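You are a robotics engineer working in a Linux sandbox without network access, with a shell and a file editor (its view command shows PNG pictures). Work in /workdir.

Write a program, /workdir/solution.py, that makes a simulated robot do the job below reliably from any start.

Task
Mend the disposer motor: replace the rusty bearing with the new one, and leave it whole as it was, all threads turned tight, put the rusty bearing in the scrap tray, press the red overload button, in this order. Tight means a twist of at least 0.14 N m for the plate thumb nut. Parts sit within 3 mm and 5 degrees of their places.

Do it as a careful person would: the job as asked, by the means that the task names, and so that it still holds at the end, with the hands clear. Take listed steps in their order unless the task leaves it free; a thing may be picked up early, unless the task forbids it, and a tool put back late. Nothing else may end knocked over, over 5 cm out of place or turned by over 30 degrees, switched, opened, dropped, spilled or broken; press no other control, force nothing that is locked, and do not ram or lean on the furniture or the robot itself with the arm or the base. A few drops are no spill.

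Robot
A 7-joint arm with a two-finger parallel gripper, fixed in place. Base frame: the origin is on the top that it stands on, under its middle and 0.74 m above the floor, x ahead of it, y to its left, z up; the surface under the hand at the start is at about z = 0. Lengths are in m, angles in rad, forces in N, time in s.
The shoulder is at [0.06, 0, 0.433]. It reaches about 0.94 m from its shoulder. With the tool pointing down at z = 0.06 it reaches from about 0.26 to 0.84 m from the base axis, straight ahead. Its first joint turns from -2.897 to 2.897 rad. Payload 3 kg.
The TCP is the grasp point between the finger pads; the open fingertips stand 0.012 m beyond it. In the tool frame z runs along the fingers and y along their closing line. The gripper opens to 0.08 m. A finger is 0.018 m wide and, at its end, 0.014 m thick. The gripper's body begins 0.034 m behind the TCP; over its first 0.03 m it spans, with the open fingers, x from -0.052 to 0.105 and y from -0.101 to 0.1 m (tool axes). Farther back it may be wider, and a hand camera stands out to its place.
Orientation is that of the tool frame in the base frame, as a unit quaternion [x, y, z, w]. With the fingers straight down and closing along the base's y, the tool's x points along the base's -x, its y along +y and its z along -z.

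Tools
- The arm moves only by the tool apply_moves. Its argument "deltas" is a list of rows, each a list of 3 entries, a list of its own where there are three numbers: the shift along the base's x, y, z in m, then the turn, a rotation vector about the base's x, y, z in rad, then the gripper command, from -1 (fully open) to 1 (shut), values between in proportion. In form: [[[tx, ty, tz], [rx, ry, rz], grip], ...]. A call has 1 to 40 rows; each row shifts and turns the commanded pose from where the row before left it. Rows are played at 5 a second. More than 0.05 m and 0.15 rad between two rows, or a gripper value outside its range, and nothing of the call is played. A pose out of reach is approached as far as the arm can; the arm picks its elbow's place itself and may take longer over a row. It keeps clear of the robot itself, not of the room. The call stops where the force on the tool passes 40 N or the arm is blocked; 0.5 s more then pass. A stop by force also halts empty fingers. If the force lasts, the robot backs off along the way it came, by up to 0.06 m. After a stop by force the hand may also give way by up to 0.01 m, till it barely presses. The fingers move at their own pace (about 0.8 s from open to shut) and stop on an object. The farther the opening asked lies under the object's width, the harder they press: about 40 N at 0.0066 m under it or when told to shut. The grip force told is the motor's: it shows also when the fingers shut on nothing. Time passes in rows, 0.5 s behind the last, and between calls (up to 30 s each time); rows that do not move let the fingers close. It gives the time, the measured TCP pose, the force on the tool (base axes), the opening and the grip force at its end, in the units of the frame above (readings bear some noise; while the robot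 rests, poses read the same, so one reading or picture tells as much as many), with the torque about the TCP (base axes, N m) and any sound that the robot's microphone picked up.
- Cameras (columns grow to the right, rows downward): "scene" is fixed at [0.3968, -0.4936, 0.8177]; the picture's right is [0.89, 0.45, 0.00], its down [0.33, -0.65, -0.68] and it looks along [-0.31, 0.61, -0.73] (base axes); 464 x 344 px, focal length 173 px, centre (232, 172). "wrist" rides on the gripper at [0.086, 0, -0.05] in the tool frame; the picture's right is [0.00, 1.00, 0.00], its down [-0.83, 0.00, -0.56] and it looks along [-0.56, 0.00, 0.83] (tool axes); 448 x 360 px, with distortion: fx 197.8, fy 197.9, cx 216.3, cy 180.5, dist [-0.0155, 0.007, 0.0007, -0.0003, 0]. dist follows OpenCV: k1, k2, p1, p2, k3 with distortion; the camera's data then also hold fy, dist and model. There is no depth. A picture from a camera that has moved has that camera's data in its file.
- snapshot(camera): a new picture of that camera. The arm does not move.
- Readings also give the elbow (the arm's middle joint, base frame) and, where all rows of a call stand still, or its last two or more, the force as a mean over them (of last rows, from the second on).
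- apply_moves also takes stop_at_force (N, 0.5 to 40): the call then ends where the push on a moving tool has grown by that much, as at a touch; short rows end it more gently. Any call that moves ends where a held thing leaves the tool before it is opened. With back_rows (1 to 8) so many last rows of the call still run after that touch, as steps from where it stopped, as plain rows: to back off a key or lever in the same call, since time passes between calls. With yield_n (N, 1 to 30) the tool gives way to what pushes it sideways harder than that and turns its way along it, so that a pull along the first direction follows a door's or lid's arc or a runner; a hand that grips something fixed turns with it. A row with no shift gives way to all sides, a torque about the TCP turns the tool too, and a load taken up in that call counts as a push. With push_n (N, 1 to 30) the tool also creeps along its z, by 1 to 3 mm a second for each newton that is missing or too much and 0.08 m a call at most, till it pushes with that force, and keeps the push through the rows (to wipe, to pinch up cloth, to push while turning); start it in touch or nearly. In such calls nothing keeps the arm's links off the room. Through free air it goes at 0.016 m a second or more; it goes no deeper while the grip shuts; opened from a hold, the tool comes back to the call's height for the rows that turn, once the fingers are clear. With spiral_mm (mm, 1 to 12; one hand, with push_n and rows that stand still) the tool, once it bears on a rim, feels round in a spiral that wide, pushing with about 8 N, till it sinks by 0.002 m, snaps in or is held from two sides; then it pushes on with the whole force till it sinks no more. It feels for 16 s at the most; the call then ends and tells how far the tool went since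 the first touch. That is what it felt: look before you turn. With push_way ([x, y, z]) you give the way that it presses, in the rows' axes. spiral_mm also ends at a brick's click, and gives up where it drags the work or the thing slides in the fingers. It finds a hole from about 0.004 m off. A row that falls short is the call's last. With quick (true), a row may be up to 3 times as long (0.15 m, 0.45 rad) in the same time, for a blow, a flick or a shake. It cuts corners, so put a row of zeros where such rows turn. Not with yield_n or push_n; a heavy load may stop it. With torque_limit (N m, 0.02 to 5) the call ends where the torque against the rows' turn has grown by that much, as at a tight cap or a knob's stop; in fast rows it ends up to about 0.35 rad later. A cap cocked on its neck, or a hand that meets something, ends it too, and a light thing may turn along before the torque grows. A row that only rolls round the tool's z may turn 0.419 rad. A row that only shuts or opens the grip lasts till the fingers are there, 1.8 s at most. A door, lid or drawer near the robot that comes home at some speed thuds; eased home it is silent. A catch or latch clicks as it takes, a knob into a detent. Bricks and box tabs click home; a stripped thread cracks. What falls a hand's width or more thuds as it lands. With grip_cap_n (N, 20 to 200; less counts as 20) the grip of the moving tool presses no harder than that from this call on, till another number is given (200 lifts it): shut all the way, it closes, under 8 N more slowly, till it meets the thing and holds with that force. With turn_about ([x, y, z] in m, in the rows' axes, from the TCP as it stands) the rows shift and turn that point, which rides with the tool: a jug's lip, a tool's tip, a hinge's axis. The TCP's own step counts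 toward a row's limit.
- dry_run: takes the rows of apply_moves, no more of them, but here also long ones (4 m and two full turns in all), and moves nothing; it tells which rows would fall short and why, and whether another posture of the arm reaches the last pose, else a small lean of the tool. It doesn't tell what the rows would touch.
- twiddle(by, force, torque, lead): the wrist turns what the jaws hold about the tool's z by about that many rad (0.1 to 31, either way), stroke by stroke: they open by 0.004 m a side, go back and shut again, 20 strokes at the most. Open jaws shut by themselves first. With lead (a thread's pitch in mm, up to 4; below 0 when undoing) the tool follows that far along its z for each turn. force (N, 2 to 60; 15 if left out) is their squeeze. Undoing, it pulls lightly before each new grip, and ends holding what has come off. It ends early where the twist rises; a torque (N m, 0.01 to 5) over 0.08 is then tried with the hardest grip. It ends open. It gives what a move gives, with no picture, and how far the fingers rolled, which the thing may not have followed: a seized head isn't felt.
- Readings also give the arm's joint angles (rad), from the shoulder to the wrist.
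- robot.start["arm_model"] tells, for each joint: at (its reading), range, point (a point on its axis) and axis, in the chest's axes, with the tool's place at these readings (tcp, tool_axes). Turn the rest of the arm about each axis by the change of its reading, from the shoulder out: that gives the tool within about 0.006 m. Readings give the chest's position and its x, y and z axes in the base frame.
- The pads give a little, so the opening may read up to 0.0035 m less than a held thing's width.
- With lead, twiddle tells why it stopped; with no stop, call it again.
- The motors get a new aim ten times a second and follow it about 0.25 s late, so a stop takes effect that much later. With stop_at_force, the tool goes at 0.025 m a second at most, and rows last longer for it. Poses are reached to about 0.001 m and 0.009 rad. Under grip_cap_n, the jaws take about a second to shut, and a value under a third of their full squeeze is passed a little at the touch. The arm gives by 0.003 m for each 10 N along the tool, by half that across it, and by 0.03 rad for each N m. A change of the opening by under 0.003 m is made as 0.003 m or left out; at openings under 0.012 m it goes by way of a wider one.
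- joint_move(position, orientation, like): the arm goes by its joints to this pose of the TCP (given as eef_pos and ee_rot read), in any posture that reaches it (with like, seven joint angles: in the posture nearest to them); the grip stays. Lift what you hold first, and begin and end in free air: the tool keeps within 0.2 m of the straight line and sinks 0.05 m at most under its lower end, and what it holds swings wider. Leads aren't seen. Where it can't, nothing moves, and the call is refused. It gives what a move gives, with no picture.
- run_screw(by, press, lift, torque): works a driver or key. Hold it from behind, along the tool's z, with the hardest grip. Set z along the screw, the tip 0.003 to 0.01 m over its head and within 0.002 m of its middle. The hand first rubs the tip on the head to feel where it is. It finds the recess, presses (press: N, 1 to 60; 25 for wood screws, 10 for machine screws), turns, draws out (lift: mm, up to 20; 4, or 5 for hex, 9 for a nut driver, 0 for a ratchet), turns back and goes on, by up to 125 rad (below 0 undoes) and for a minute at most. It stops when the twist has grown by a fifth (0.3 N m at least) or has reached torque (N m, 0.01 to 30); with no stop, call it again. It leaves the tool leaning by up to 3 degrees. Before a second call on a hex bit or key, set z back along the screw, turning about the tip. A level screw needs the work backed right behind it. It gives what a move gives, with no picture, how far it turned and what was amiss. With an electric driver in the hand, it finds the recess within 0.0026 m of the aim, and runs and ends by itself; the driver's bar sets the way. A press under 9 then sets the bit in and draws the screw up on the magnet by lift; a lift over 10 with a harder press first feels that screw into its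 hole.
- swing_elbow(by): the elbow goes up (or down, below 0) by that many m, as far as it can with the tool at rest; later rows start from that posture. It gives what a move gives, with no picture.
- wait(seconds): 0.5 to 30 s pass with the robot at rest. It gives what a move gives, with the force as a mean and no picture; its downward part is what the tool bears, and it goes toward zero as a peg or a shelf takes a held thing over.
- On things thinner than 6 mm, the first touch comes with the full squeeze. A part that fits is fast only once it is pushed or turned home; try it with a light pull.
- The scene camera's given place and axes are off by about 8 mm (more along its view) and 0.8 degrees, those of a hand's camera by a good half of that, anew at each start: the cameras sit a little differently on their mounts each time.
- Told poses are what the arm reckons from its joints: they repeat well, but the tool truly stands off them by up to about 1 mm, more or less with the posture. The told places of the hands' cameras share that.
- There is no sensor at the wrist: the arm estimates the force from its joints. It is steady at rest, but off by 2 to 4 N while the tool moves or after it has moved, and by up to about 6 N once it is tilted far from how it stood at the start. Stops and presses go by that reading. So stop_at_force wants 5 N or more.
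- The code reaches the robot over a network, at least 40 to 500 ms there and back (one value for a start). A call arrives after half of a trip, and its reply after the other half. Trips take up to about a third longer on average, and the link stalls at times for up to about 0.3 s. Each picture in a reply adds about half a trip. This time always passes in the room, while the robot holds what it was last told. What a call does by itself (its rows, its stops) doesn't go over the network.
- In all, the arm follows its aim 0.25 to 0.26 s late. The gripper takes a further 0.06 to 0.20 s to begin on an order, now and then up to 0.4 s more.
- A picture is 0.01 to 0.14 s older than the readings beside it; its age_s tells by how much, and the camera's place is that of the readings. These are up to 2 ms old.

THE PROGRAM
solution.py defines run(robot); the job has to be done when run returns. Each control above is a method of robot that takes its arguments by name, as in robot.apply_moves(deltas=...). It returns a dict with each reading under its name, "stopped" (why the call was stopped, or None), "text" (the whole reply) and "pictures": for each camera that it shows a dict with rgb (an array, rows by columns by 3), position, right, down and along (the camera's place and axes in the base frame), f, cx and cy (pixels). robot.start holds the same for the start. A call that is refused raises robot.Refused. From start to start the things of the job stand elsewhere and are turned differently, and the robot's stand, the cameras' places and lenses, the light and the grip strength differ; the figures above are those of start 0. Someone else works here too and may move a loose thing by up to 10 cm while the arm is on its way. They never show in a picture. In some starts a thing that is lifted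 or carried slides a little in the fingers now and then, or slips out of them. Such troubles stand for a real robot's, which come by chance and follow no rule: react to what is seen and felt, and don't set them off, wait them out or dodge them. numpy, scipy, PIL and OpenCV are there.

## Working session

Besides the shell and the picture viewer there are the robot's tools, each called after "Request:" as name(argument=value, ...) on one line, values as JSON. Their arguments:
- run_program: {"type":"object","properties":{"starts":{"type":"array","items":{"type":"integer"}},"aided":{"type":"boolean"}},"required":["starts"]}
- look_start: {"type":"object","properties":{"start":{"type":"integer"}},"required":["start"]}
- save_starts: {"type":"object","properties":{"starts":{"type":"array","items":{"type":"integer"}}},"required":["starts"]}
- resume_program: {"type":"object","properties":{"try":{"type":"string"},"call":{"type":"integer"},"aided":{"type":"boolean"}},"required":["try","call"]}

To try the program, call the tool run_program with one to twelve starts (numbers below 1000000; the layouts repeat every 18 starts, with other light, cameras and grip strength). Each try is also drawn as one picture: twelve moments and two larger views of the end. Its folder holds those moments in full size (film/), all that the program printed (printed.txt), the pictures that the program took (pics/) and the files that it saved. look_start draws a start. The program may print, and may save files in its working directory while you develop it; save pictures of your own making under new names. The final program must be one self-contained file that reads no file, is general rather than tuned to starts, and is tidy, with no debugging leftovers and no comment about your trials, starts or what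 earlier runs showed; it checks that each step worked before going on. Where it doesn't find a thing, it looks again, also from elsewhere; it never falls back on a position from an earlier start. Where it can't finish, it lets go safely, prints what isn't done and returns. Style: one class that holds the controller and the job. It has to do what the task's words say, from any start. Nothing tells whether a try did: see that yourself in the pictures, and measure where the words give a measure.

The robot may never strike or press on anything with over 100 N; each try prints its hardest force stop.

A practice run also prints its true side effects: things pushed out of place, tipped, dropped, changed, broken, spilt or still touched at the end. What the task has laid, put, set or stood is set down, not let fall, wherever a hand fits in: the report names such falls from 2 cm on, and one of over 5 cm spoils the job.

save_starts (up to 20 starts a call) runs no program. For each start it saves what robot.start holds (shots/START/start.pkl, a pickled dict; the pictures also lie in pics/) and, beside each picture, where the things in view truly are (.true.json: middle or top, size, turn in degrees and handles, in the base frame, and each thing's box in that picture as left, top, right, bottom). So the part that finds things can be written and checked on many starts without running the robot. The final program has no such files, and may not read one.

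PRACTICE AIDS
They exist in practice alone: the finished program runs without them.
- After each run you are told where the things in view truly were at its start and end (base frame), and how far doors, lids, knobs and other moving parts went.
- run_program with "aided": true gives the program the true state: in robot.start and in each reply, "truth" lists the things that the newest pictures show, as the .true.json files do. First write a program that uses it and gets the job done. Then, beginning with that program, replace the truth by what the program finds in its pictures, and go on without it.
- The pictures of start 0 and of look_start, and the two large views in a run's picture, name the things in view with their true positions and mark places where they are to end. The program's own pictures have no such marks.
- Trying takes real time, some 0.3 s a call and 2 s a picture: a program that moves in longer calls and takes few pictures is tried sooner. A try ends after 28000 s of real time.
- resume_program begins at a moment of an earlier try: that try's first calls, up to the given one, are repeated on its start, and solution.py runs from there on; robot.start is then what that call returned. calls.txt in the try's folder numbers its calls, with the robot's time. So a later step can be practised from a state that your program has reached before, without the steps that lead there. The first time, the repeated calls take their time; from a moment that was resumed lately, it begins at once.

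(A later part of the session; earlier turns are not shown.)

```bash
cd /workdir && ls runs | tail -8 && for r in 017_start3 017_start10 017_start16; do echo == $r; grep -E '^ *R ' runs/$r/log.txt | cut -c1-220 | head -80; done
```

```text
016_start12
016_start13
016_start14
016_start2
016_start6
017_start10
017_start16
017_start3
== 017_start3
  R stroke 3.88 [0.4104, 0.2259, 0.1687] [-3.7, -3.9, 2.3] 0.12 37.2 [('motor', -4.0, [0.48, 0.222, 0.083]), ('b nut', -142.0, [0.411, 0.226, 0.161])]
  R stroke 3.64 [0.41, 0.2259, 0.1695] [-7.4, -3.0, 4.4] 0.0 36.7 [('motor', -4.0, [0.48, 0.222, 0.083]), ('b nut', 66.0, [0.411, 0.226, 0.161])]
  R stroke 3.64 [0.4106, 0.2262, 0.1701] [-4.5, -6.1, 2.8] 0.06 37.3 [('motor', -4.0, [0.48, 0.222, 0.083]), ('b nut', -82.0, [0.411, 0.226, 0.162])]
  R stroke 3.63 [0.4103, 0.2262, 0.1707] [-3.5, -2.9, 4.6] 0.02 36.7 [('motor', -4.0, [0.48, 0.222, 0.083]), ('b nut', 127.0, [0.411, 0.226, 0.162])]
  R stroke 3.65 [0.4103, 0.226, 0.1716] [-6.1, -3.9, 4.3] 0.09 36.9 [('motor', -4.0, [0.48, 0.222, 0.083]), ('b nut', -23.0, [0.411, 0.226, 0.163])]
  R stroke 3.65 [0.4102, 0.2263, 0.1722] [-4.9, -2.4, 3.4] -0.13 37.6 [('motor', -4.0, [0.48, 0.222, 0.083]), ('b nut', -174.0, [0.411, 0.226, 0.164])]
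  R stroke 3.65 [0.411, 0.2265, 0.1724] [-4.8, -1.0, 1.1] -0.01 37.2 [('motor', -4.0, [0.48, 0.222, 0.083]), ('b nut', 29.0, [0.411, 0.226, 0.164])]
  R stroke 3.67 [0.4103, 0.226, 0.173] [-5.9, -4.6, 4.7] 0.1 37.7 [('motor', -4.0, [0.48, 0.222, 0.083]), ('b nut', -120.0, [0.411, 0.226, 0.165])]
  R stroke 3.66 [0.4102, 0.2259, 0.1734] [-6.8, -1.9, 3.2] -0.01 36.7 [('motor', -4.0, [0.48, 0.222, 0.083]), ('b nut', 90.0, [0.411, 0.226, 0.165])]
  R stroke 3.66 [0.41, 0.226, 0.1745] [-8.7, -2.4, 4.5] 0.03 37.4 [('motor', -4.0, [0.48, 0.222, 0.083]), ('b nut', -59.0, [0.411, 0.226, 0.166])]
  R stroke 3.69 [0.4109, 0.2263, 0.1747] [-4.6, -1.9, 2.8] 0.16 37.0 [('motor', -4.0, [0.48, 0.222, 0.083]), ('b nut', 152.0, [0.412, 0.226, 0.166])]
  R stroke 3.69 [0.4109, 0.2263, 0.1741] [-1.9, -1.0, -0.7] 0.04 36.9 [('motor', -4.0, [0.48, 0.222, 0.083]), ('b nut', 4.0, [0.412, 0.226, 0.166])]
  R stroke 3.84 [0.4111, 0.2262, 0.174] [-0.6, -4.7, 0.5] 0.03 37.1 [('motor', -4.0, [0.48, 0.222, 0.083]), ('b nut', 29.0, [0.411, 0.226, 0.165]), ('b nut', -4.0, [0.549, 0.217, 0.16])]
  R stroke 3.67 [0.4106, 0.2263, 0.1727] [-2.6, -5.2, 1.2] 0.04 36.8 [('motor', -4.0, [0.48, 0.222, 0.083]), ('b nut', 178.0, [0.411, 0.226, 0.165]), ('b nut', -4.0, [0.549, 0.217, 0.16])]
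  R stroke 3.67 [0.4104, 0.2263, 0.1724] [-2.3, -3.9, 1.5] 0.15 36.9 [('motor', -4.0, [0.48, 0.222, 0.083]), ('b nut', -34.0, [0.411, 0.226, 0.164]), ('b nut', -4.0, [0.549, 0.217, 0.16])]
  R stroke 3.69 [0.4105, 0.2265, 0.1723] [-1.9, -5.3, 4.3] 0.1 36.7 [('motor', -4.0, [0.48, 0.222, 0.083]), ('b nut', 115.0, [0.411, 0.226, 0.164]), ('b nut', -4.0, [0.549, 0.217, 0.16])]
  R stroke 3.68 [0.4105, 0.2262, 0.1716] [-4.2, -4.2, 4.1] 0.04 36.9 [('motor', -4.0, [0.48, 0.222, 0.083]), ('b nut', -96.0, [0.411, 0.226, 0.163]), ('b nut', -4.0, [0.549, 0.217, 0.16])]
  R stroke 3.67 [0.4107, 0.2261, 0.1705] [0.1, -2.5, 0.5] 0.01 37.4 [('motor', -4.0, [0.48, 0.222, 0.083]), ('b nut', 54.0, [0.411, 0.226, 0.162]), ('b nut', -4.0, [0.549, 0.217, 0.16])]
  R stroke 3.67 [0.4103, 0.2263, 0.1709] [-4.2, -2.8, 3.3] 0.03 37.0 [('motor', -4.0, [0.48, 0.222, 0.083]), ('b nut', -153.0, [0.411, 0.226, 0.162]), ('b nut', -4.0, [0.549, 0.217, 0.16])]
  R stroke 3.67 [0.4104, 0.2261, 0.1697] [-3.5, -3.7, 2.6] 0.08 36.9 [('motor', -4.0, [0.48, 0.222, 0.083]), ('b nut', -5.0, [0.411, 0.226, 0.161]), ('b nut', -4.0, [0.549, 0.217, 0.16])]
  R stroke 3.68 [0.4105, 0.2262, 0.1685] [-0.8, -5.6, -0.9] 0.13 37.3 [('motor', -4.0, [0.48, 0.222, 0.083]), ('b nut', 142.0, [0.411, 0.226, 0.161]), ('b nut', -4.0, [0.549, 0.217, 0.16])]
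  R stroke 3.66 [0.4107, 0.2261, 0.1689] [0.3, -3.0, 0.7] -0.03 37.4 [('motor', -4.0, [0.48, 0.222, 0.083]), ('b nut', -67.0, [0.411, 0.226, 0.16]), ('b nut', -4.0, [0.549, 0.217, 0.16])]
  R stroke 3.66 [0.4113, 0.226, 0.1682] [1.6, -4.8, 0.1] 0.28 37.8 [('motor', -4.0, [0.48, 0.222, 0.083]), ('b nut', -146.0, [0.411, 0.226, 0.16]), ('b nut', -4.0, [0.549, 0.217, 0.16])]
  R stroke 3.86 [0.4106, 0.2264, 0.168] [0.8, -3.1, 0.5] 0.44 36.4 [('motor', -4.0, [0.48, 0.222, 0.083]), ('b nut', -146.0, [0.411, 0.226, 0.16]), ('b nut', -4.0, [0.549, 0.217, 0.16])]
R done [('motor', -4.0, [0.48, 0.222, 0.083]), ('b nut', -146.0, [0.411, 0.226, 0.16]), ('b nut', -4.0, [0.549, 0.217, 0.16])]
R tw 0.1 the twist at the wrist rose to the torque asked for ['fingers rolled: 0.035'] [('motor', -4.0, [0.48, 0.222, 0.083]), ('b nut', -146.0, [0.411, 0.226, 0.16]), ('b nut', -2.0, [0.549, 0.217, 0.16])]
R tw 0.14 the twist at the wrist rose to the torque asked for ['fingers rolled: 0.506'] [('motor', -4.0, [0.48, 0.222, 0.083]), ('b nut', -15.0, [0.549, 0.217, 0.16])]
R tw 0.17 the twist at the wrist rose to the torque asked for ['fingers rolled: 0.733'] [('motor', -4.0, [0.48, 0.222, 0.083]), ('b nut', -146.0, [0.411, 0.226, 0.16]), ('b nut', -19.0, [0.549, 0.217, 0.16])]
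R tw 0.2 the twist at the wrist rose to the torque asked for ['fingers rolled: 0.035'] [('motor', -4.0, [0.48, 0.222, 0.083]), ('b nut', -146.0, [0.411, 0.226, 0.16]), ('b nut', -20.0, [0.549, 0.217, 0.16])]
R tw 0.25 None ['fingers rolled: 1.396'] [('motor', -4.0, [0.48, 0.222, 0.083]), ('b nut', -21.0, [0.549, 0.217, 0.16])]
R tw 0.3 None ['fingers rolled: 1.396'] [('motor', -4.0, [0.48, 0.222, 0.083]), ('b nut', -21.0, [0.549, 0.217, 0.16])]
R tw 0.4 None ['fingers rolled: 1.396'] [('motor', -4.0, [0.48, 0.222, 0.083]), ('b nut', -22.0, [0.549, 0.217, 0.16])]
R tw 0.6 None ['fingers rolled: 1.396'] [('motor', -4.0, [0.48, 0.222, 0.083]), ('b nut', -22.0, [0.549, 0.217, 0.16])]
== 017_start10
  R stroke 4.03 [0.33, 0.1574, 0.1685] [0.2, 2.4, 0.1] 0.08 42.4 [('motor', -6.0, [0.399, 0.15, 0.083]), ('b nut', -130.0, [0.33, 0.157, 0.161])]
  R stroke 4.01 [0.3295, 0.1571, 0.1689] [-5.1, 3.6, 5.7] -0.02 43.2 [('motor', -6.0, [0.399, 0.15, 0.083]), ('b nut', 100.0, [0.33, 0.157, 0.161])]
  R stroke 4.0 [0.3294, 0.1572, 0.1698] [-5.3, 2.6, 6.5] -0.01 42.7 [('motor', -6.0, [0.398, 0.15, 0.083]), ('b nut', -30.0, [0.33, 0.157, 0.162])]
  R stroke 4.03 [0.3298, 0.157, 0.1708] [-5.8, -0.6, 6.5] 0.1 43.0 [('motor', -6.0, [0.399, 0.15, 0.083]), ('b nut', -161.0, [0.33, 0.157, 0.163])]
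  R stroke 4.07 [0.3295, 0.1571, 0.1705] [-3.0, 2.1, 1.5] -0.03 43.5 [('motor', -6.0, [0.399, 0.15, 0.083]), ('b nut', 72.0, [0.33, 0.157, 0.163])]
  R stroke 4.04 [0.3298, 0.1571, 0.1715] [0.4, -0.2, 1.2] 0.14 42.9 [('motor', -6.0, [0.399, 0.15, 0.083]), ('b nut', -56.0, [0.33, 0.157, 0.164])]
  R stroke 4.05 [0.3293, 0.1569, 0.1719] [-3.8, 1.1, 0.4] 0.03 43.4 [('motor', -6.0, [0.399, 0.15, 0.083]), ('b nut', 176.0, [0.33, 0.157, 0.165])]
  R stroke 4.05 [0.3299, 0.1572, 0.173] [-2.5, 0.8, 3.3] 0.11 43.1 [('motor', -6.0, [0.399, 0.15, 0.083]), ('b nut', 53.0, [0.33, 0.157, 0.165])]
  R stroke 4.11 [0.3296, 0.1572, 0.1736] [-2.5, 0.1, 5.9] 0.04 43.1 [('motor', -6.0, [0.399, 0.15, 0.083]), ('b nut', -71.0, [0.33, 0.157, 0.166])]
  R stroke 4.08 [0.3303, 0.1572, 0.1742] [-3.6, 1.2, 6.0] -0.03 42.8 [('motor', -6.0, [0.399, 0.15, 0.083]), ('b nut', 161.0, [0.33, 0.157, 0.166])]
  R stroke 4.08 [0.3297, 0.1567, 0.1736] [-4.2, 2.0, 1.9] -0.03 42.7 [('motor', -6.0, [0.399, 0.15, 0.083]), ('b nut', 35.0, [0.33, 0.157, 0.166])]
  R stroke 4.11 [0.3294, 0.1567, 0.1737] [-0.6, 0.7, 3.7] 0.15 42.9 [('motor', -6.0, [0.398, 0.15, 0.083]), ('b nut', 45.0, [0.33, 0.157, 0.165])]
  R stroke 4.1 [0.3293, 0.1568, 0.1729] [-0.5, 0.6, 2.0] 0.02 42.6 [('motor', -6.0, [0.398, 0.15, 0.083]), ('b nut', 173.0, [0.33, 0.157, 0.165])]
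  R stroke 4.11 [0.329, 0.1571, 0.1725] [-1.4, 3.5, 0.0] 0.16 42.4 [('motor', -6.0, [0.398, 0.15, 0.083]), ('b nut', -63.0, [0.33, 0.157, 0.164])]
  R stroke 4.08 [0.3292, 0.1568, 0.1723] [-4.1, 4.5, 6.5] 0.17 43.2 [('motor', -6.0, [0.398, 0.15, 0.083]), ('b nut', 69.0, [0.33, 0.157, 0.163])]
  R stroke 4.07 [0.3292, 0.1567, 0.171] [-2.1, 1.9, 1.7] 0.16 43.0 [('motor', -6.0, [0.398, 0.15, 0.083]), ('b nut', -165.0, [0.33, 0.156, 0.163])]
  R stroke 4.08 [0.3288, 0.1569, 0.1708] [-4.0, 3.5, 1.2] -0.03 42.6 [('motor', -6.0, [0.398, 0.15, 0.083]), ('b nut', -38.0, [0.33, 0.156, 0.162])]
  R stroke 4.04 [0.3291, 0.1567, 0.17] [-4.0, 1.6, 0.6] -0.02 42.9 [('motor', -6.0, [0.398, 0.15, 0.083]), ('b nut', 90.0, [0.33, 0.156, 0.161])]
  R stroke 4.01 [0.3291, 0.1568, 0.1692] [-2.8, 1.2, 1.4] 0.03 42.8 [('motor', -6.0, [0.398, 0.15, 0.083]), ('b nut', -141.0, [0.33, 0.156, 0.161])]
  R stroke 4.02 [0.3293, 0.1567, 0.169] [-2.3, 1.2, 1.1] 0.07 42.9 [('motor', -6.0, [0.398, 0.15, 0.083]), ('b nut', -10.0, [0.33, 0.157, 0.16])]
  R stroke 4.05 [0.3293, 0.1564, 0.1691] [-2.3, 1.9, 1.3] -0.17 42.9 [('motor', -6.0, [0.398, 0.15, 0.083]), ('b nut', -110.0, [0.33, 0.156, 0.16])]
  R stroke 4.08 [0.3291, 0.1566, 0.1681] [-2.6, -0.8, 3.1] -0.03 43.2 [('motor', -6.0, [0.398, 0.15, 0.083]), ('b nut', -110.0, [0.329, 0.157, 0.16])]
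R done [('motor', -6.0, [0.398, 0.15, 0.083]), ('b nut', -110.0, [0.329, 0.157, 0.16]), ('b nut', -6.0, [0.467, 0.143, 0.16])]
R tw 0.1 the twist at the wrist rose to the torque asked for ['fingers rolled: 0.227'] [('motor', -6.0, [0.398, 0.15, 0.083]), ('b nut', -110.0, [0.329, 0.157, 0.16]), ('b nut', -4.0, [0.467, 0.143, 0.16])]
R tw 0.14 the twist at the wrist rose to the torque asked for ['fingers rolled: 0.314'] [('motor', -6.0, [0.398, 0.15, 0.083]), ('b nut', -110.0, [0.329, 0.157, 0.16]), ('b nut', -11.0, [0.467, 0.143, 0.16])]
R tw 0.17 the twist at the wrist rose to the torque asked for ['fingers rolled: 0.384'] [('motor', -6.0, [0.398, 0.15, 0.083]), ('b nut', -110.0, [0.329, 0.157, 0.16]), ('b nut', -17.0, [0.467, 0.143, 0.16])]
R tw 0.2 the twist at the wrist rose to the torque asked for ['fingers rolled: 0.524'] [('motor', -6.0, [0.398, 0.15, 0.083]), ('b nut', -110.0, [0.329, 0.157, 0.16]), ('b nut', -19.0, [0.467, 0.143, 0.16])]
R tw 0.25 the twist at the wrist rose to the torque asked for ['fingers rolled: 1.065'] [('motor', -6.0, [0.398, 0.15, 0.083]), ('b nut', -28.0, [0.467, 0.143, 0.16])]
R tw 0.3 None ['fingers rolled: 1.396'] [('motor', -6.0, [0.398, 0.15, 0.083]), ('b nut', -28.0, [0.467, 0.143, 0.16])]
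R tw 0.4 the twist at the wrist rose to the torque asked for ['fingers rolled: 1.065'] [('motor', -6.0, [0.398, 0.15, 0.083]), ('b nut', -30.0, [0.467, 0.143, 0.16])]
R tw 0.6 None ['fingers rolled: 1.396'] [('motor', -6.0, [0.398, 0.15, 0.083]), ('b nut', -30.0, [0.467, 0.143, 0.16])]
== 017_start16
  R stroke 3.99 [0.1271, 0.3398, 0.1689] [1.8, -2.4, 11.7] -0.17 37.7 [('motor', 48.0, [0.173, 0.391, 0.083]), ('b nut', -83.0, [0.127, 0.34, 0.161]), ('b nut', 48.0, [0.219, 0.442, 0.16])]
  R stroke 3.83 [0.1273, 0.3396, 0.1691] [4.2, 3.9, -2.0] -0.2 37.2 [('motor', 48.0, [0.173, 0.391, 0.083]), ('b nut', 140.0, [0.127, 0.339, 0.161]), ('b nut', 48.0, [0.219, 0.442, 0.16])]
  R stroke 3.83 [0.1272, 0.3398, 0.1698] [4.4, 2.0, -0.7] -0.17 36.5 [('motor', 48.0, [0.173, 0.391, 0.083]), ('b nut', 0.0, [0.127, 0.339, 0.162]), ('b nut', 48.0, [0.219, 0.442, 0.16])]
  R stroke 3.83 [0.1271, 0.3394, 0.1703] [3.6, -0.6, -0.4] -0.19 36.9 [('motor', 48.0, [0.173, 0.391, 0.083]), ('b nut', -143.0, [0.127, 0.339, 0.162]), ('b nut', 48.0, [0.219, 0.442, 0.16])]
  R stroke 3.83 [0.1272, 0.3397, 0.1715] [2.2, 0.7, 4.5] -0.12 37.2 [('motor', 48.0, [0.173, 0.391, 0.083]), ('b nut', 72.0, [0.127, 0.339, 0.163]), ('b nut', 48.0, [0.219, 0.442, 0.16])]
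  R stroke 3.84 [0.127, 0.3396, 0.1713] [2.8, 2.7, -0.6] 0.0 37.0 [('motor', 48.0, [0.173, 0.391, 0.083]), ('b nut', -72.0, [0.127, 0.339, 0.164]), ('b nut', 48.0, [0.219, 0.442, 0.16])]
  R stroke 3.86 [0.127, 0.3387, 0.1718] [-0.2, -1.2, 1.0] -0.08 37.1 [('motor', 48.0, [0.173, 0.391, 0.083]), ('b nut', 146.0, [0.127, 0.339, 0.164]), ('b nut', 48.0, [0.219, 0.442, 0.16])]
  R stroke 3.85 [0.1274, 0.3396, 0.1725] [4.9, -2.0, 1.9] -0.17 36.9 [('motor', 48.0, [0.173, 0.391, 0.083]), ('b nut', 6.0, [0.127, 0.339, 0.165]), ('b nut', 48.0, [0.219, 0.442, 0.16])]
  R stroke 3.88 [0.1271, 0.3395, 0.1737] [3.4, -2.4, 5.1] -0.1 37.2 [('motor', 48.0, [0.173, 0.391, 0.083]), ('b nut', -132.0, [0.127, 0.339, 0.166]), ('b nut', 48.0, [0.219, 0.442, 0.16])]
  R stroke 3.89 [0.1274, 0.3399, 0.1744] [0.8, -0.9, 4.9] -0.12 36.7 [('motor', 48.0, [0.173, 0.391, 0.083]), ('b nut', 92.0, [0.127, 0.34, 0.166]), ('b nut', 48.0, [0.219, 0.442, 0.16])]
  R stroke 3.93 [0.1271, 0.3394, 0.1745] [1.0, 1.8, 0.0] -0.12 37.2 [('motor', 48.0, [0.173, 0.391, 0.083]), ('b nut', -41.0, [0.127, 0.339, 0.166]), ('b nut', 48.0, [0.219, 0.442, 0.16])]
  R stroke 3.89 [0.1268, 0.3395, 0.1743] [0.7, 0.1, 0.0] 0.02 36.9 [('motor', 48.0, [0.173, 0.391, 0.083]), ('b nut', -178.0, [0.127, 0.339, 0.166]), ('b nut', 48.0, [0.219, 0.442, 0.16])]
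```

```bash
cd /workdir && cat e4.py && wc -l src/*.py && cat src/00_head.py src/10_motion.py
```

```text
def experiment(M):
    def ang():
        r=M.robot.snapshot(camera='wrist')
        return [(t['name'][-5:],t.get('yaw'),t['centre']) for t in r['truth'] if 'nut' in t['name'] or 'jammed' in t['name']]
    st=MotorMender.stroke
    def stroke(self,*a):
        r=st(self,*a); _say('R stroke',round(r,2),self.state['eef_pos'],self.state['force'],self.state['torque'][2],self.state['gripper_force'],ang()); return r
    MotorMender.stroke=stroke
    M.survey()
    M.take_off('near stud')
    M.put_on('near stud','nut')
    _say('R done',ang())
    M.jaws(.036); M.go_over('far stud'); M.go(M.at_height(.168)); M.settle()
    for tq in (.1,.14,.17,.2,.25,.3,.4,.6):
        M.roll(-1.5)
        M.state=M.robot.twiddle(by=1.4,force=25,torque=tq); M.gap=M.state['finger_gap']; M.follow_arm()
        _say('R tw',tq,M.state['stopped'],[l for l in M.state['text'].split('\n') if 'heard' in l or 'rolled' in l],ang())
  113 src/00_head.py
  217 src/10_motion.py
  200 src/20_vision.py
  307 src/30_find.py
  163 src/40_hold.py
  241 src/50_job.py
 1241 total
"""Mends the disposer motor: swaps its bearing, closes it, scraps the old bearing, resets it."""

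import cv2
import numpy as np
from scipy.optimize import least_squares
from scipy.spatial.transform import Rotation

# Hue, its spread (degrees) and least saturation.
COLOURS = {
    "red": (0, 10, 0.45),
    "rust": (18, 12, 0.35),
    "bronze": (36, 10, 0.42),
    "brass": (44, 10, 0.42),
    "blue": (218, 20, 0.3),
}
EDGE_NOISE = 1.0

# Shapes, in metres from the middle of their underside. Circles are (x, y, z, radius), boxes are
# level rectangles (x0, x1, y0, y1, z), solids are upright cylinders (x, y, low, high, radius) that
# hide what lies behind them, and spots are coloured rings (x, y, z, radius, colour).
BEARING = {
    "circles": [(0, 0, 0.011, 0.0175), (0, 0, 0.011, 0.015), (0, 0, 0.011, 0.0105),
                (0, 0, 0.011, 0.008), (0, 0, 0, 0.0175)],
    "solids": [(0, 0, 0, 0.0107, 0.0172)],
    "width": 0.035, "height": 0.011, "grasp": 0.0138,
}
PARTS = {
    "nut": {
        "circles": [(0, 0, 0.0117, 0.0105), (0, 0, 0.0107, 0.0033), (0, 0, 0.002, 0.0107)],
        "solids": [(0, 0, 0.002, 0.0104, 0.0103)],
        "spots": [(0, 0, 0.0117, 0.008, "brass")],
        "width": 0.0213, "height": 0.012, "grasp": 0.0142,
    },
    "collar": {
        "circles": [(0, 0, 0.012, 0.013), (0, 0, 0.012, 0.008), (0, 0, 0, 0.013)],
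        "solids": [(0, 0, 0, 0.0117, 0.0127)],
        "spots": [(0, 0, 0.012, 0.0105, "bronze")],
        "width": 0.026, "height": 0.012, "grasp": 0.014,
    },
    "rusty bearing": dict(BEARING, spots=[(0, 0, 0.011, 0.0162, "rust")],
                          circles=[(0, 0, 0.011, 0.0175), (0, 0, 0.011, 0.008), (0, 0, 0, 0.0175)]),
    "new bearing": dict(BEARING, spots=[(0, 0, 0.011, 0.0128, "blue")]),
    "plate": {
        "circles": [(0, 0, 0.004, 0.081), (0, 0, 0.019, 0.023), (0, 0, 0.019, 0.0111),
                    (0, 0, 0.004, 0.023), (0.03, -0.052, 0.004, 0.007), (-0.026, 0.052, 0.0094, 0.0082)],
        "boxes": [(-0.026, 0.014, -0.064, -0.04, 0.0043)],
        "solids": [(0, 0, 0.004, 0.0185, 0.0225)],
        "spots": [(0.0065, -0.0465, 0.0043, 0.001, "red")],
        "width": 0.0448, "height": 0.019, "grasp": 0.0175, "keyed": True,
    },
}
BUTTON = np.array([0.03, -0.052, 0.159])
BUTTON_TRAVEL = 0.004
HOUSING = {
    "circles": [],
    "boxes": [(-0.095, 0.095, -0.09, 0.09, 0.017)],
    "solids": [(0, 0, 0.017, 0.149, 0.0805), (0.03, -0.052, 0.15, 0.1585, 0.005)],
    "spots": [(*BUTTON, 0.002, "red")],
    "keyed": True,
}
OPEN_TOP = [(0, 0, 0.15, 0.081), (0, 0, 0.15, 0.077), (0, 0, 0.166, 0.0065), (*BUTTON, 0.005)]
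STUD, POST_TOP = 0.069, 0.166
SEATS = {
    "bearing": np.array([0, 0, 0.126]),
    "collar": np.array([0, 0, 0.137]),
    "plate": np.array([0, 0, 0.15]),
    "near stud": np.array([-STUD, 0, 0.154]),
    "far stud": np.array([STUD, 0, 0.154]),
}
MOTOR_RADIUS, MOTOR_HEIGHT, BOARD_TOP = 0.081, 0.17, 0.017
TRAY_FLOOR, SCRAP_RIM = 0.004, 0.022
FLOORS = (0.0, TRAY_FLOOR, BOARD_TOP, 0.154)
THREAD_PITCH, THREAD_RUN = 0.001, 0.006
TIGHT_TORQUE = 0.2

# The robot: its shoulder axis, its stand's plate, and boxes round the hand in the tool frame.
SHOULDER = np.array([0.06, 0.0])
STAND = np.array([[-0.2, -0.13, 0.07], [0.146, 0.213, 0.1]])
HAND = [((-0.022, -0.101, -0.07), (0.022, 0.101, -0.034)),
        ((-0.031, -0.101, -0.105), (0.031, 0.101, -0.07)),
        ((-0.052, -0.03, -0.09), (-0.03, 0.03, -0.045)),
        ((0.078, -0.013, -0.072), (0.105, 0.013, -0.046)),
        ((-0.045, -0.045, -0.26), (0.045, 0.045, -0.105))]
FINGERTIP, FINGER_HALF_WIDTH, FINGER_THICKNESS, SPARE_GAP = 0.012, 0.009, 0.014, 0.014
CAMERA_LEAN = 0.57
WRIST_TURN = (-1.5, 3.25)
STROKE = (-2.9, 1.2)
TRANSIT, NEAREST, MARGIN = 0.215, 0.315, 0.007


class MotorMender:
    """The arm's controller, its eyes and the job."""

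    def __init__(self, robot):
        self.robot = robot
        self.state = robot.start
        self.gap = robot.start["finger_gap"]
        self.mount = np.zeros(6)
        self.calibrated = False
        self.motor = None
        self.fitted = {"bearing": "rusty bearing", "collar": "collar", "plate": "plate",
                       "near stud": "nut", "far stud": "nut"}
        self.lying = []
        self.held = None
        self.hold = None
        self.way_up = []
        self.tray = None
        self.bench = None
        self.hand = np.vstack([
            np.stack(np.meshgrid(*[np.linspace(a, b, int((b - a) / 0.02) + 2) for a, b in zip(*box)]),
                     -1).reshape(-1, 3) for box in HAND])
        self.follow_arm()

    # ------------------------------------------------------------------ the arm
    # A stance is [x, y, z, yaw, lean]: at yaw 0 the camera is on the base's side of the fingers,
    # and a lean above 0 raises the camera's side.

    @staticmethod
    def attitude(yaw, lean):
        return Rotation.from_euler("ZY", [yaw, lean + np.pi])

    @staticmethod
    def polar(point):
        x, y = np.asarray(point)[:2] - SHOULDER
        return np.hypot(x, y), np.arctan2(y, x)

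    @staticmethod
    def heading(angle):
        return np.array([np.cos(angle), np.sin(angle)])

    @property
    def tcp(self):
        return np.array(self.state["eef_pos"], float)

    @property
    def tool(self):
        return Rotation.from_quat(self.state["ee_rot"])

    def follow_arm(self):
        """Takes the measured pose for the commanded one."""
        axes = self.tool.as_matrix()
        yaw = np.arctan2(-axes[0, 1], axes[1, 1])
        by_joint = self.polar(self.tcp)[1] - self.state["joint angles"][6]
        yaw += 2 * np.pi * np.round((by_joint - yaw) / (2 * np.pi))
        self.aim = np.r_[self.tcp, yaw, np.arctan2(axes[2, 0], -axes[2, 2])]
        self.aim_turn = self.tool

    def wrist_yaws(self, point, yaws=np.arange(0, 6.28, 0.1)):
        """Those of the yaws, give or take whole turns, that the wrist can take at the point."""
        base = self.polar(point)[1] + WRIST_TURN[0]
        turned = base + (np.asarray(yaws, float) - base) % (2 * np.pi)
        return [yaw for yaw in turned if yaw - base < WRIST_TURN[1] - WRIST_TURN[0]]

    def grip(self):
        return float(np.clip(1 - self.gap / 0.04, -1, 1))

    def rows(self, path, step, twist=0.14):
        rows, stance, turn = [], self.aim, self.aim_turn
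        for goal in path:
            change = np.asarray(goal) - stance
            count = int(max(np.linalg.norm(change[:3]) / step, np.linalg.norm(change[3:]) / twist)) + 1
            for k in range(1, count + 1):
                following = self.attitude(*(stance + change * k / count)[3:])
                rows.append([(change[:3] / count).tolist(), (following * turn.inv()).as_rotvec().tolist(), self.grip()])
                turn = following
            stance = np.asarray(goal)
        return rows

    def reachable(self, path):
        rows = self.rows(path, 0.12, 0.6)
        return len(rows) <= 40 and "fall short" not in self.robot.dry_run(deltas=rows)["text"]

    def play(self, rows, **options):
        """Plays rows; tells whether they all ran. Raises when the held part is lost."""
        whole = True
        for first in range(0, len(rows), 40):
            self.state = self.robot.apply_moves(deltas=rows[first:first + 40], **options)
            if self.state["stopped"] or "out of reach" in self.state["text"]:
                whole = False
                break
        if not whole:
            self.follow_arm()
        if self.held and not self.gripping(self.held):
            raise RuntimeError(f"the {self.held} slipped out of the fingers")
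        return whole

    def still(self, count):
        return [[[0, 0, 0], [0, 0, 0], self.grip()]] * count

    def glide(self, *path, step=0.04, **options):
        """Moves through the stances; tells whether it got to the last."""
        if self.held:
            step = min(step, 0.025)
        if not self.play(self.rows(path, step, 0.1 if self.held else 0.14) + self.still(1), **options):
            return False
        self.aim = np.array(path[-1], float)
        self.aim_turn = self.attitude(*self.aim[3:])
        return True

    def go(self, *path, step=0.04):
        if not self.glide(*path, step=step):
            raise RuntimeError(f"the arm was stopped on its way: {self.state['stopped'] or 'out of reach'}")

    def at_height(self, z):
        return np.r_[self.aim[:2], z, self.aim[3:]]

    def settle(self, tolerance=0.0004):
        """Nudges the tool until its measured pose agrees with the commanded one."""
        for _ in range(3):
            shift = self.aim[:3] - self.tcp
            turn = (self.aim_turn * self.tool.inv()).as_rotvec()
            if np.linalg.norm(shift[:2]) < tolerance and abs(shift[2]) < 0.001 and np.linalg.norm(turn) < 0.008:
                return
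            self.play([[(0.8 * shift).tolist(), (0.8 * turn).tolist(), self.grip()]] + self.still(1))

    def touch(self, z, force=7, step=0.003):
        """Goes to the height unless something is in the way; tells whether it touched."""
        stance = self.at_height(z)
        touched = not self.glide(stance, step=step, stop_at_force=force)
        if touched:
            self.aim[3:] = stance[3:]
        return touched

    def roll(self, joint):
        """Rolls the hand about its own axis until the last joint reads this much; returns the turn."""
        change = self.state["joint angles"][6] - joint
        count = int(abs(change) / 0.35) + 1
        turn = self.aim_turn.apply([0, 0, -change / count])
        if not self.play([[[0, 0, 0], turn.tolist(), self.grip()]] * count + self.still(1)):
            raise RuntimeError("the wrist was stopped in a turn")
        self.aim[3] += change
        self.aim_turn = Rotation.from_rotvec(count * turn) * self.aim_turn
        return abs(change)

    def straighten(self):
        """Brings the elbow back over the arm's line if it has wandered to one side."""
        joints = self.state["joint angles"]
        if abs(joints[2]) > 0.9:
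            angle = self.polar(self.aim)[1]
            self.go(np.r_[self.aim[:2], max(self.aim[2], 0.29), angle + np.mean(WRIST_TURN), 0])
            self.state = self.robot.joint_move(
                position=self.aim[:3].tolist(), orientation=self.aim_turn.as_quat().tolist(),
                like=[float(angle), 0, 0, joints[3], 0, joints[5], -float(np.mean(WRIST_TURN))])
            self.follow_arm()

    def jaws(self, gap):
        if gap > 0:
            self.held = None
        self.gap = min(gap, 0.08)
        self.play(self.still(3 if gap else 4))

    def gripping(self, name):
        return -0.0035 < self.state["finger_gap"] - PARTS[name]["width"] < 0.002

    def clearance(self, stance):
        """The room between the hand at a stance and the motor, the stand or the bench."""
        points = self.attitude(*stance[3:]).apply(self.hand) + stance[:3]
        inward = self.heading(self.polar(stance)[1])
        wrist = self.attitude(*stance[3:]).apply([0, 0, -0.207]) + stance[:3] - np.r_[0.088 * inward, 0]
        points = np.vstack([points, wrist, stance[:3] - (0, 0, FINGERTIP)])
        girth = np.zeros(len(points))
        girth[-2] = 0.06
        wide = np.linalg.norm(points[:, :2] - self.motor[:2], axis=1) - MOTOR_RADIUS
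        wide[-1] -= MOTOR_RADIUS if self.held == "plate" else 0.03
        high = points[:, 2] - MOTOR_HEIGHT
        to_motor = np.hypot(np.maximum(wide, 0), np.maximum(high, 0)) - girth
        to_stand = np.linalg.norm(np.maximum(np.maximum(STAND[0] - points, points - STAND[1]), 0), axis=1) - girth
        return min(to_motor.min(), to_stand.min() + 0.9 * MARGIN, points[:-1, 2].min() - 0.003)

    def clear_path(self, path, room):
        for start, end in zip(path, path[1:]):
            count = int(max(np.linalg.norm((end - start)[:3]) / 0.015, np.abs(end - start)[3:].max() / 0.15)) + 2
            if any(self.clearance(s) < room for s in np.linspace(start, end, count)):
                return False
        return True

    def route(self, stance):
        """The way to a stance: straight where that is clear, else over the motor and round the base."""
        stance = np.asarray(stance, float)
        line = np.linspace(self.aim, stance, 12)
        radii = [self.polar(s)[0] for s in line]
        if min(radii) >= min(NEAREST, radii[0], radii[-1]) - 0.003 and self.clear_path([self.aim, stance], 0.025):
            return [stance]
        (r0, a0), (r1, a1) = self.polar(self.aim), self.polar(stance)
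        line[:, 2] = np.linspace(max(self.aim[2], TRANSIT), max(stance[2], TRANSIT), len(line))
        for s, r, a in zip(line, np.linspace(r0, r1, len(line)), np.linspace(a0, a1, len(line))):
            s[:2] = SHOULDER + r * self.heading(a)
        return [*line[[0, 3, 6, 9, 11]], stance]

    def travel(self, stance):
        self.go(*self.route(stance))

    def go_down(self, stances, hover):
        """Goes to just short of the first of the stances that the arm can get to; returns that stance."""
        for stance in stances:
            radius, angle = self.polar(stance)
            near = stance + (0, 0, hover, 0, 0)
            detours = ((0.16, 0), (0.12, 0), (0.12, -0.5), (0.12, 0.5)) * int(radius < NEAREST)
            for height, swing in ((TRANSIT, 0), *detours):
                entry = SHOULDER + max(radius, NEAREST) * self.heading(angle + swing)
                way = [np.r_[entry, max(TRANSIT, near[2]), near[3:]],
                       np.r_[near[:2], max(height, near[2]), near[3:]], near]
                if self.clear_path([*way, stance], MARGIN) and self.reachable([*self.route(way[0]), *way, stance]):
                    self.travel(way[0])
                    self.way_up = way[::-1]
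                    self.go(*way[1:])
                    return stance
        raise RuntimeError("the hand finds no way down to the place")

    def rise(self):
        """Goes up to the height of travel, by the way that the hand came down if there is one."""
        way = [stance for stance in self.way_up if stance[2] > self.aim[2] - 0.005]
        if way:
            self.go(self.at_height(way[0][2]), *way)
        elif self.aim[2] < TRANSIT - 0.003:
            self.go(self.at_height(TRANSIT))
        self.way_up = []

    def look(self):
        view = self.develop(self.robot.snapshot(camera="wrist")["pictures"]["wrist"], self.state["finger_gap"])
        view["tool"] = self.tool.as_matrix()
        return view

    def look_down(self, point, height=0.37):
        """A view from straight over a point, or from as near to that as the arm gets."""
        radius, angle = self.polar(point)
        place = SHOULDER + np.clip(radius + 0.045, 0.26, 0.62) * self.heading(angle)
        self.travel([*place, height, angle, CAMERA_LEAN])
        return self.look()
```

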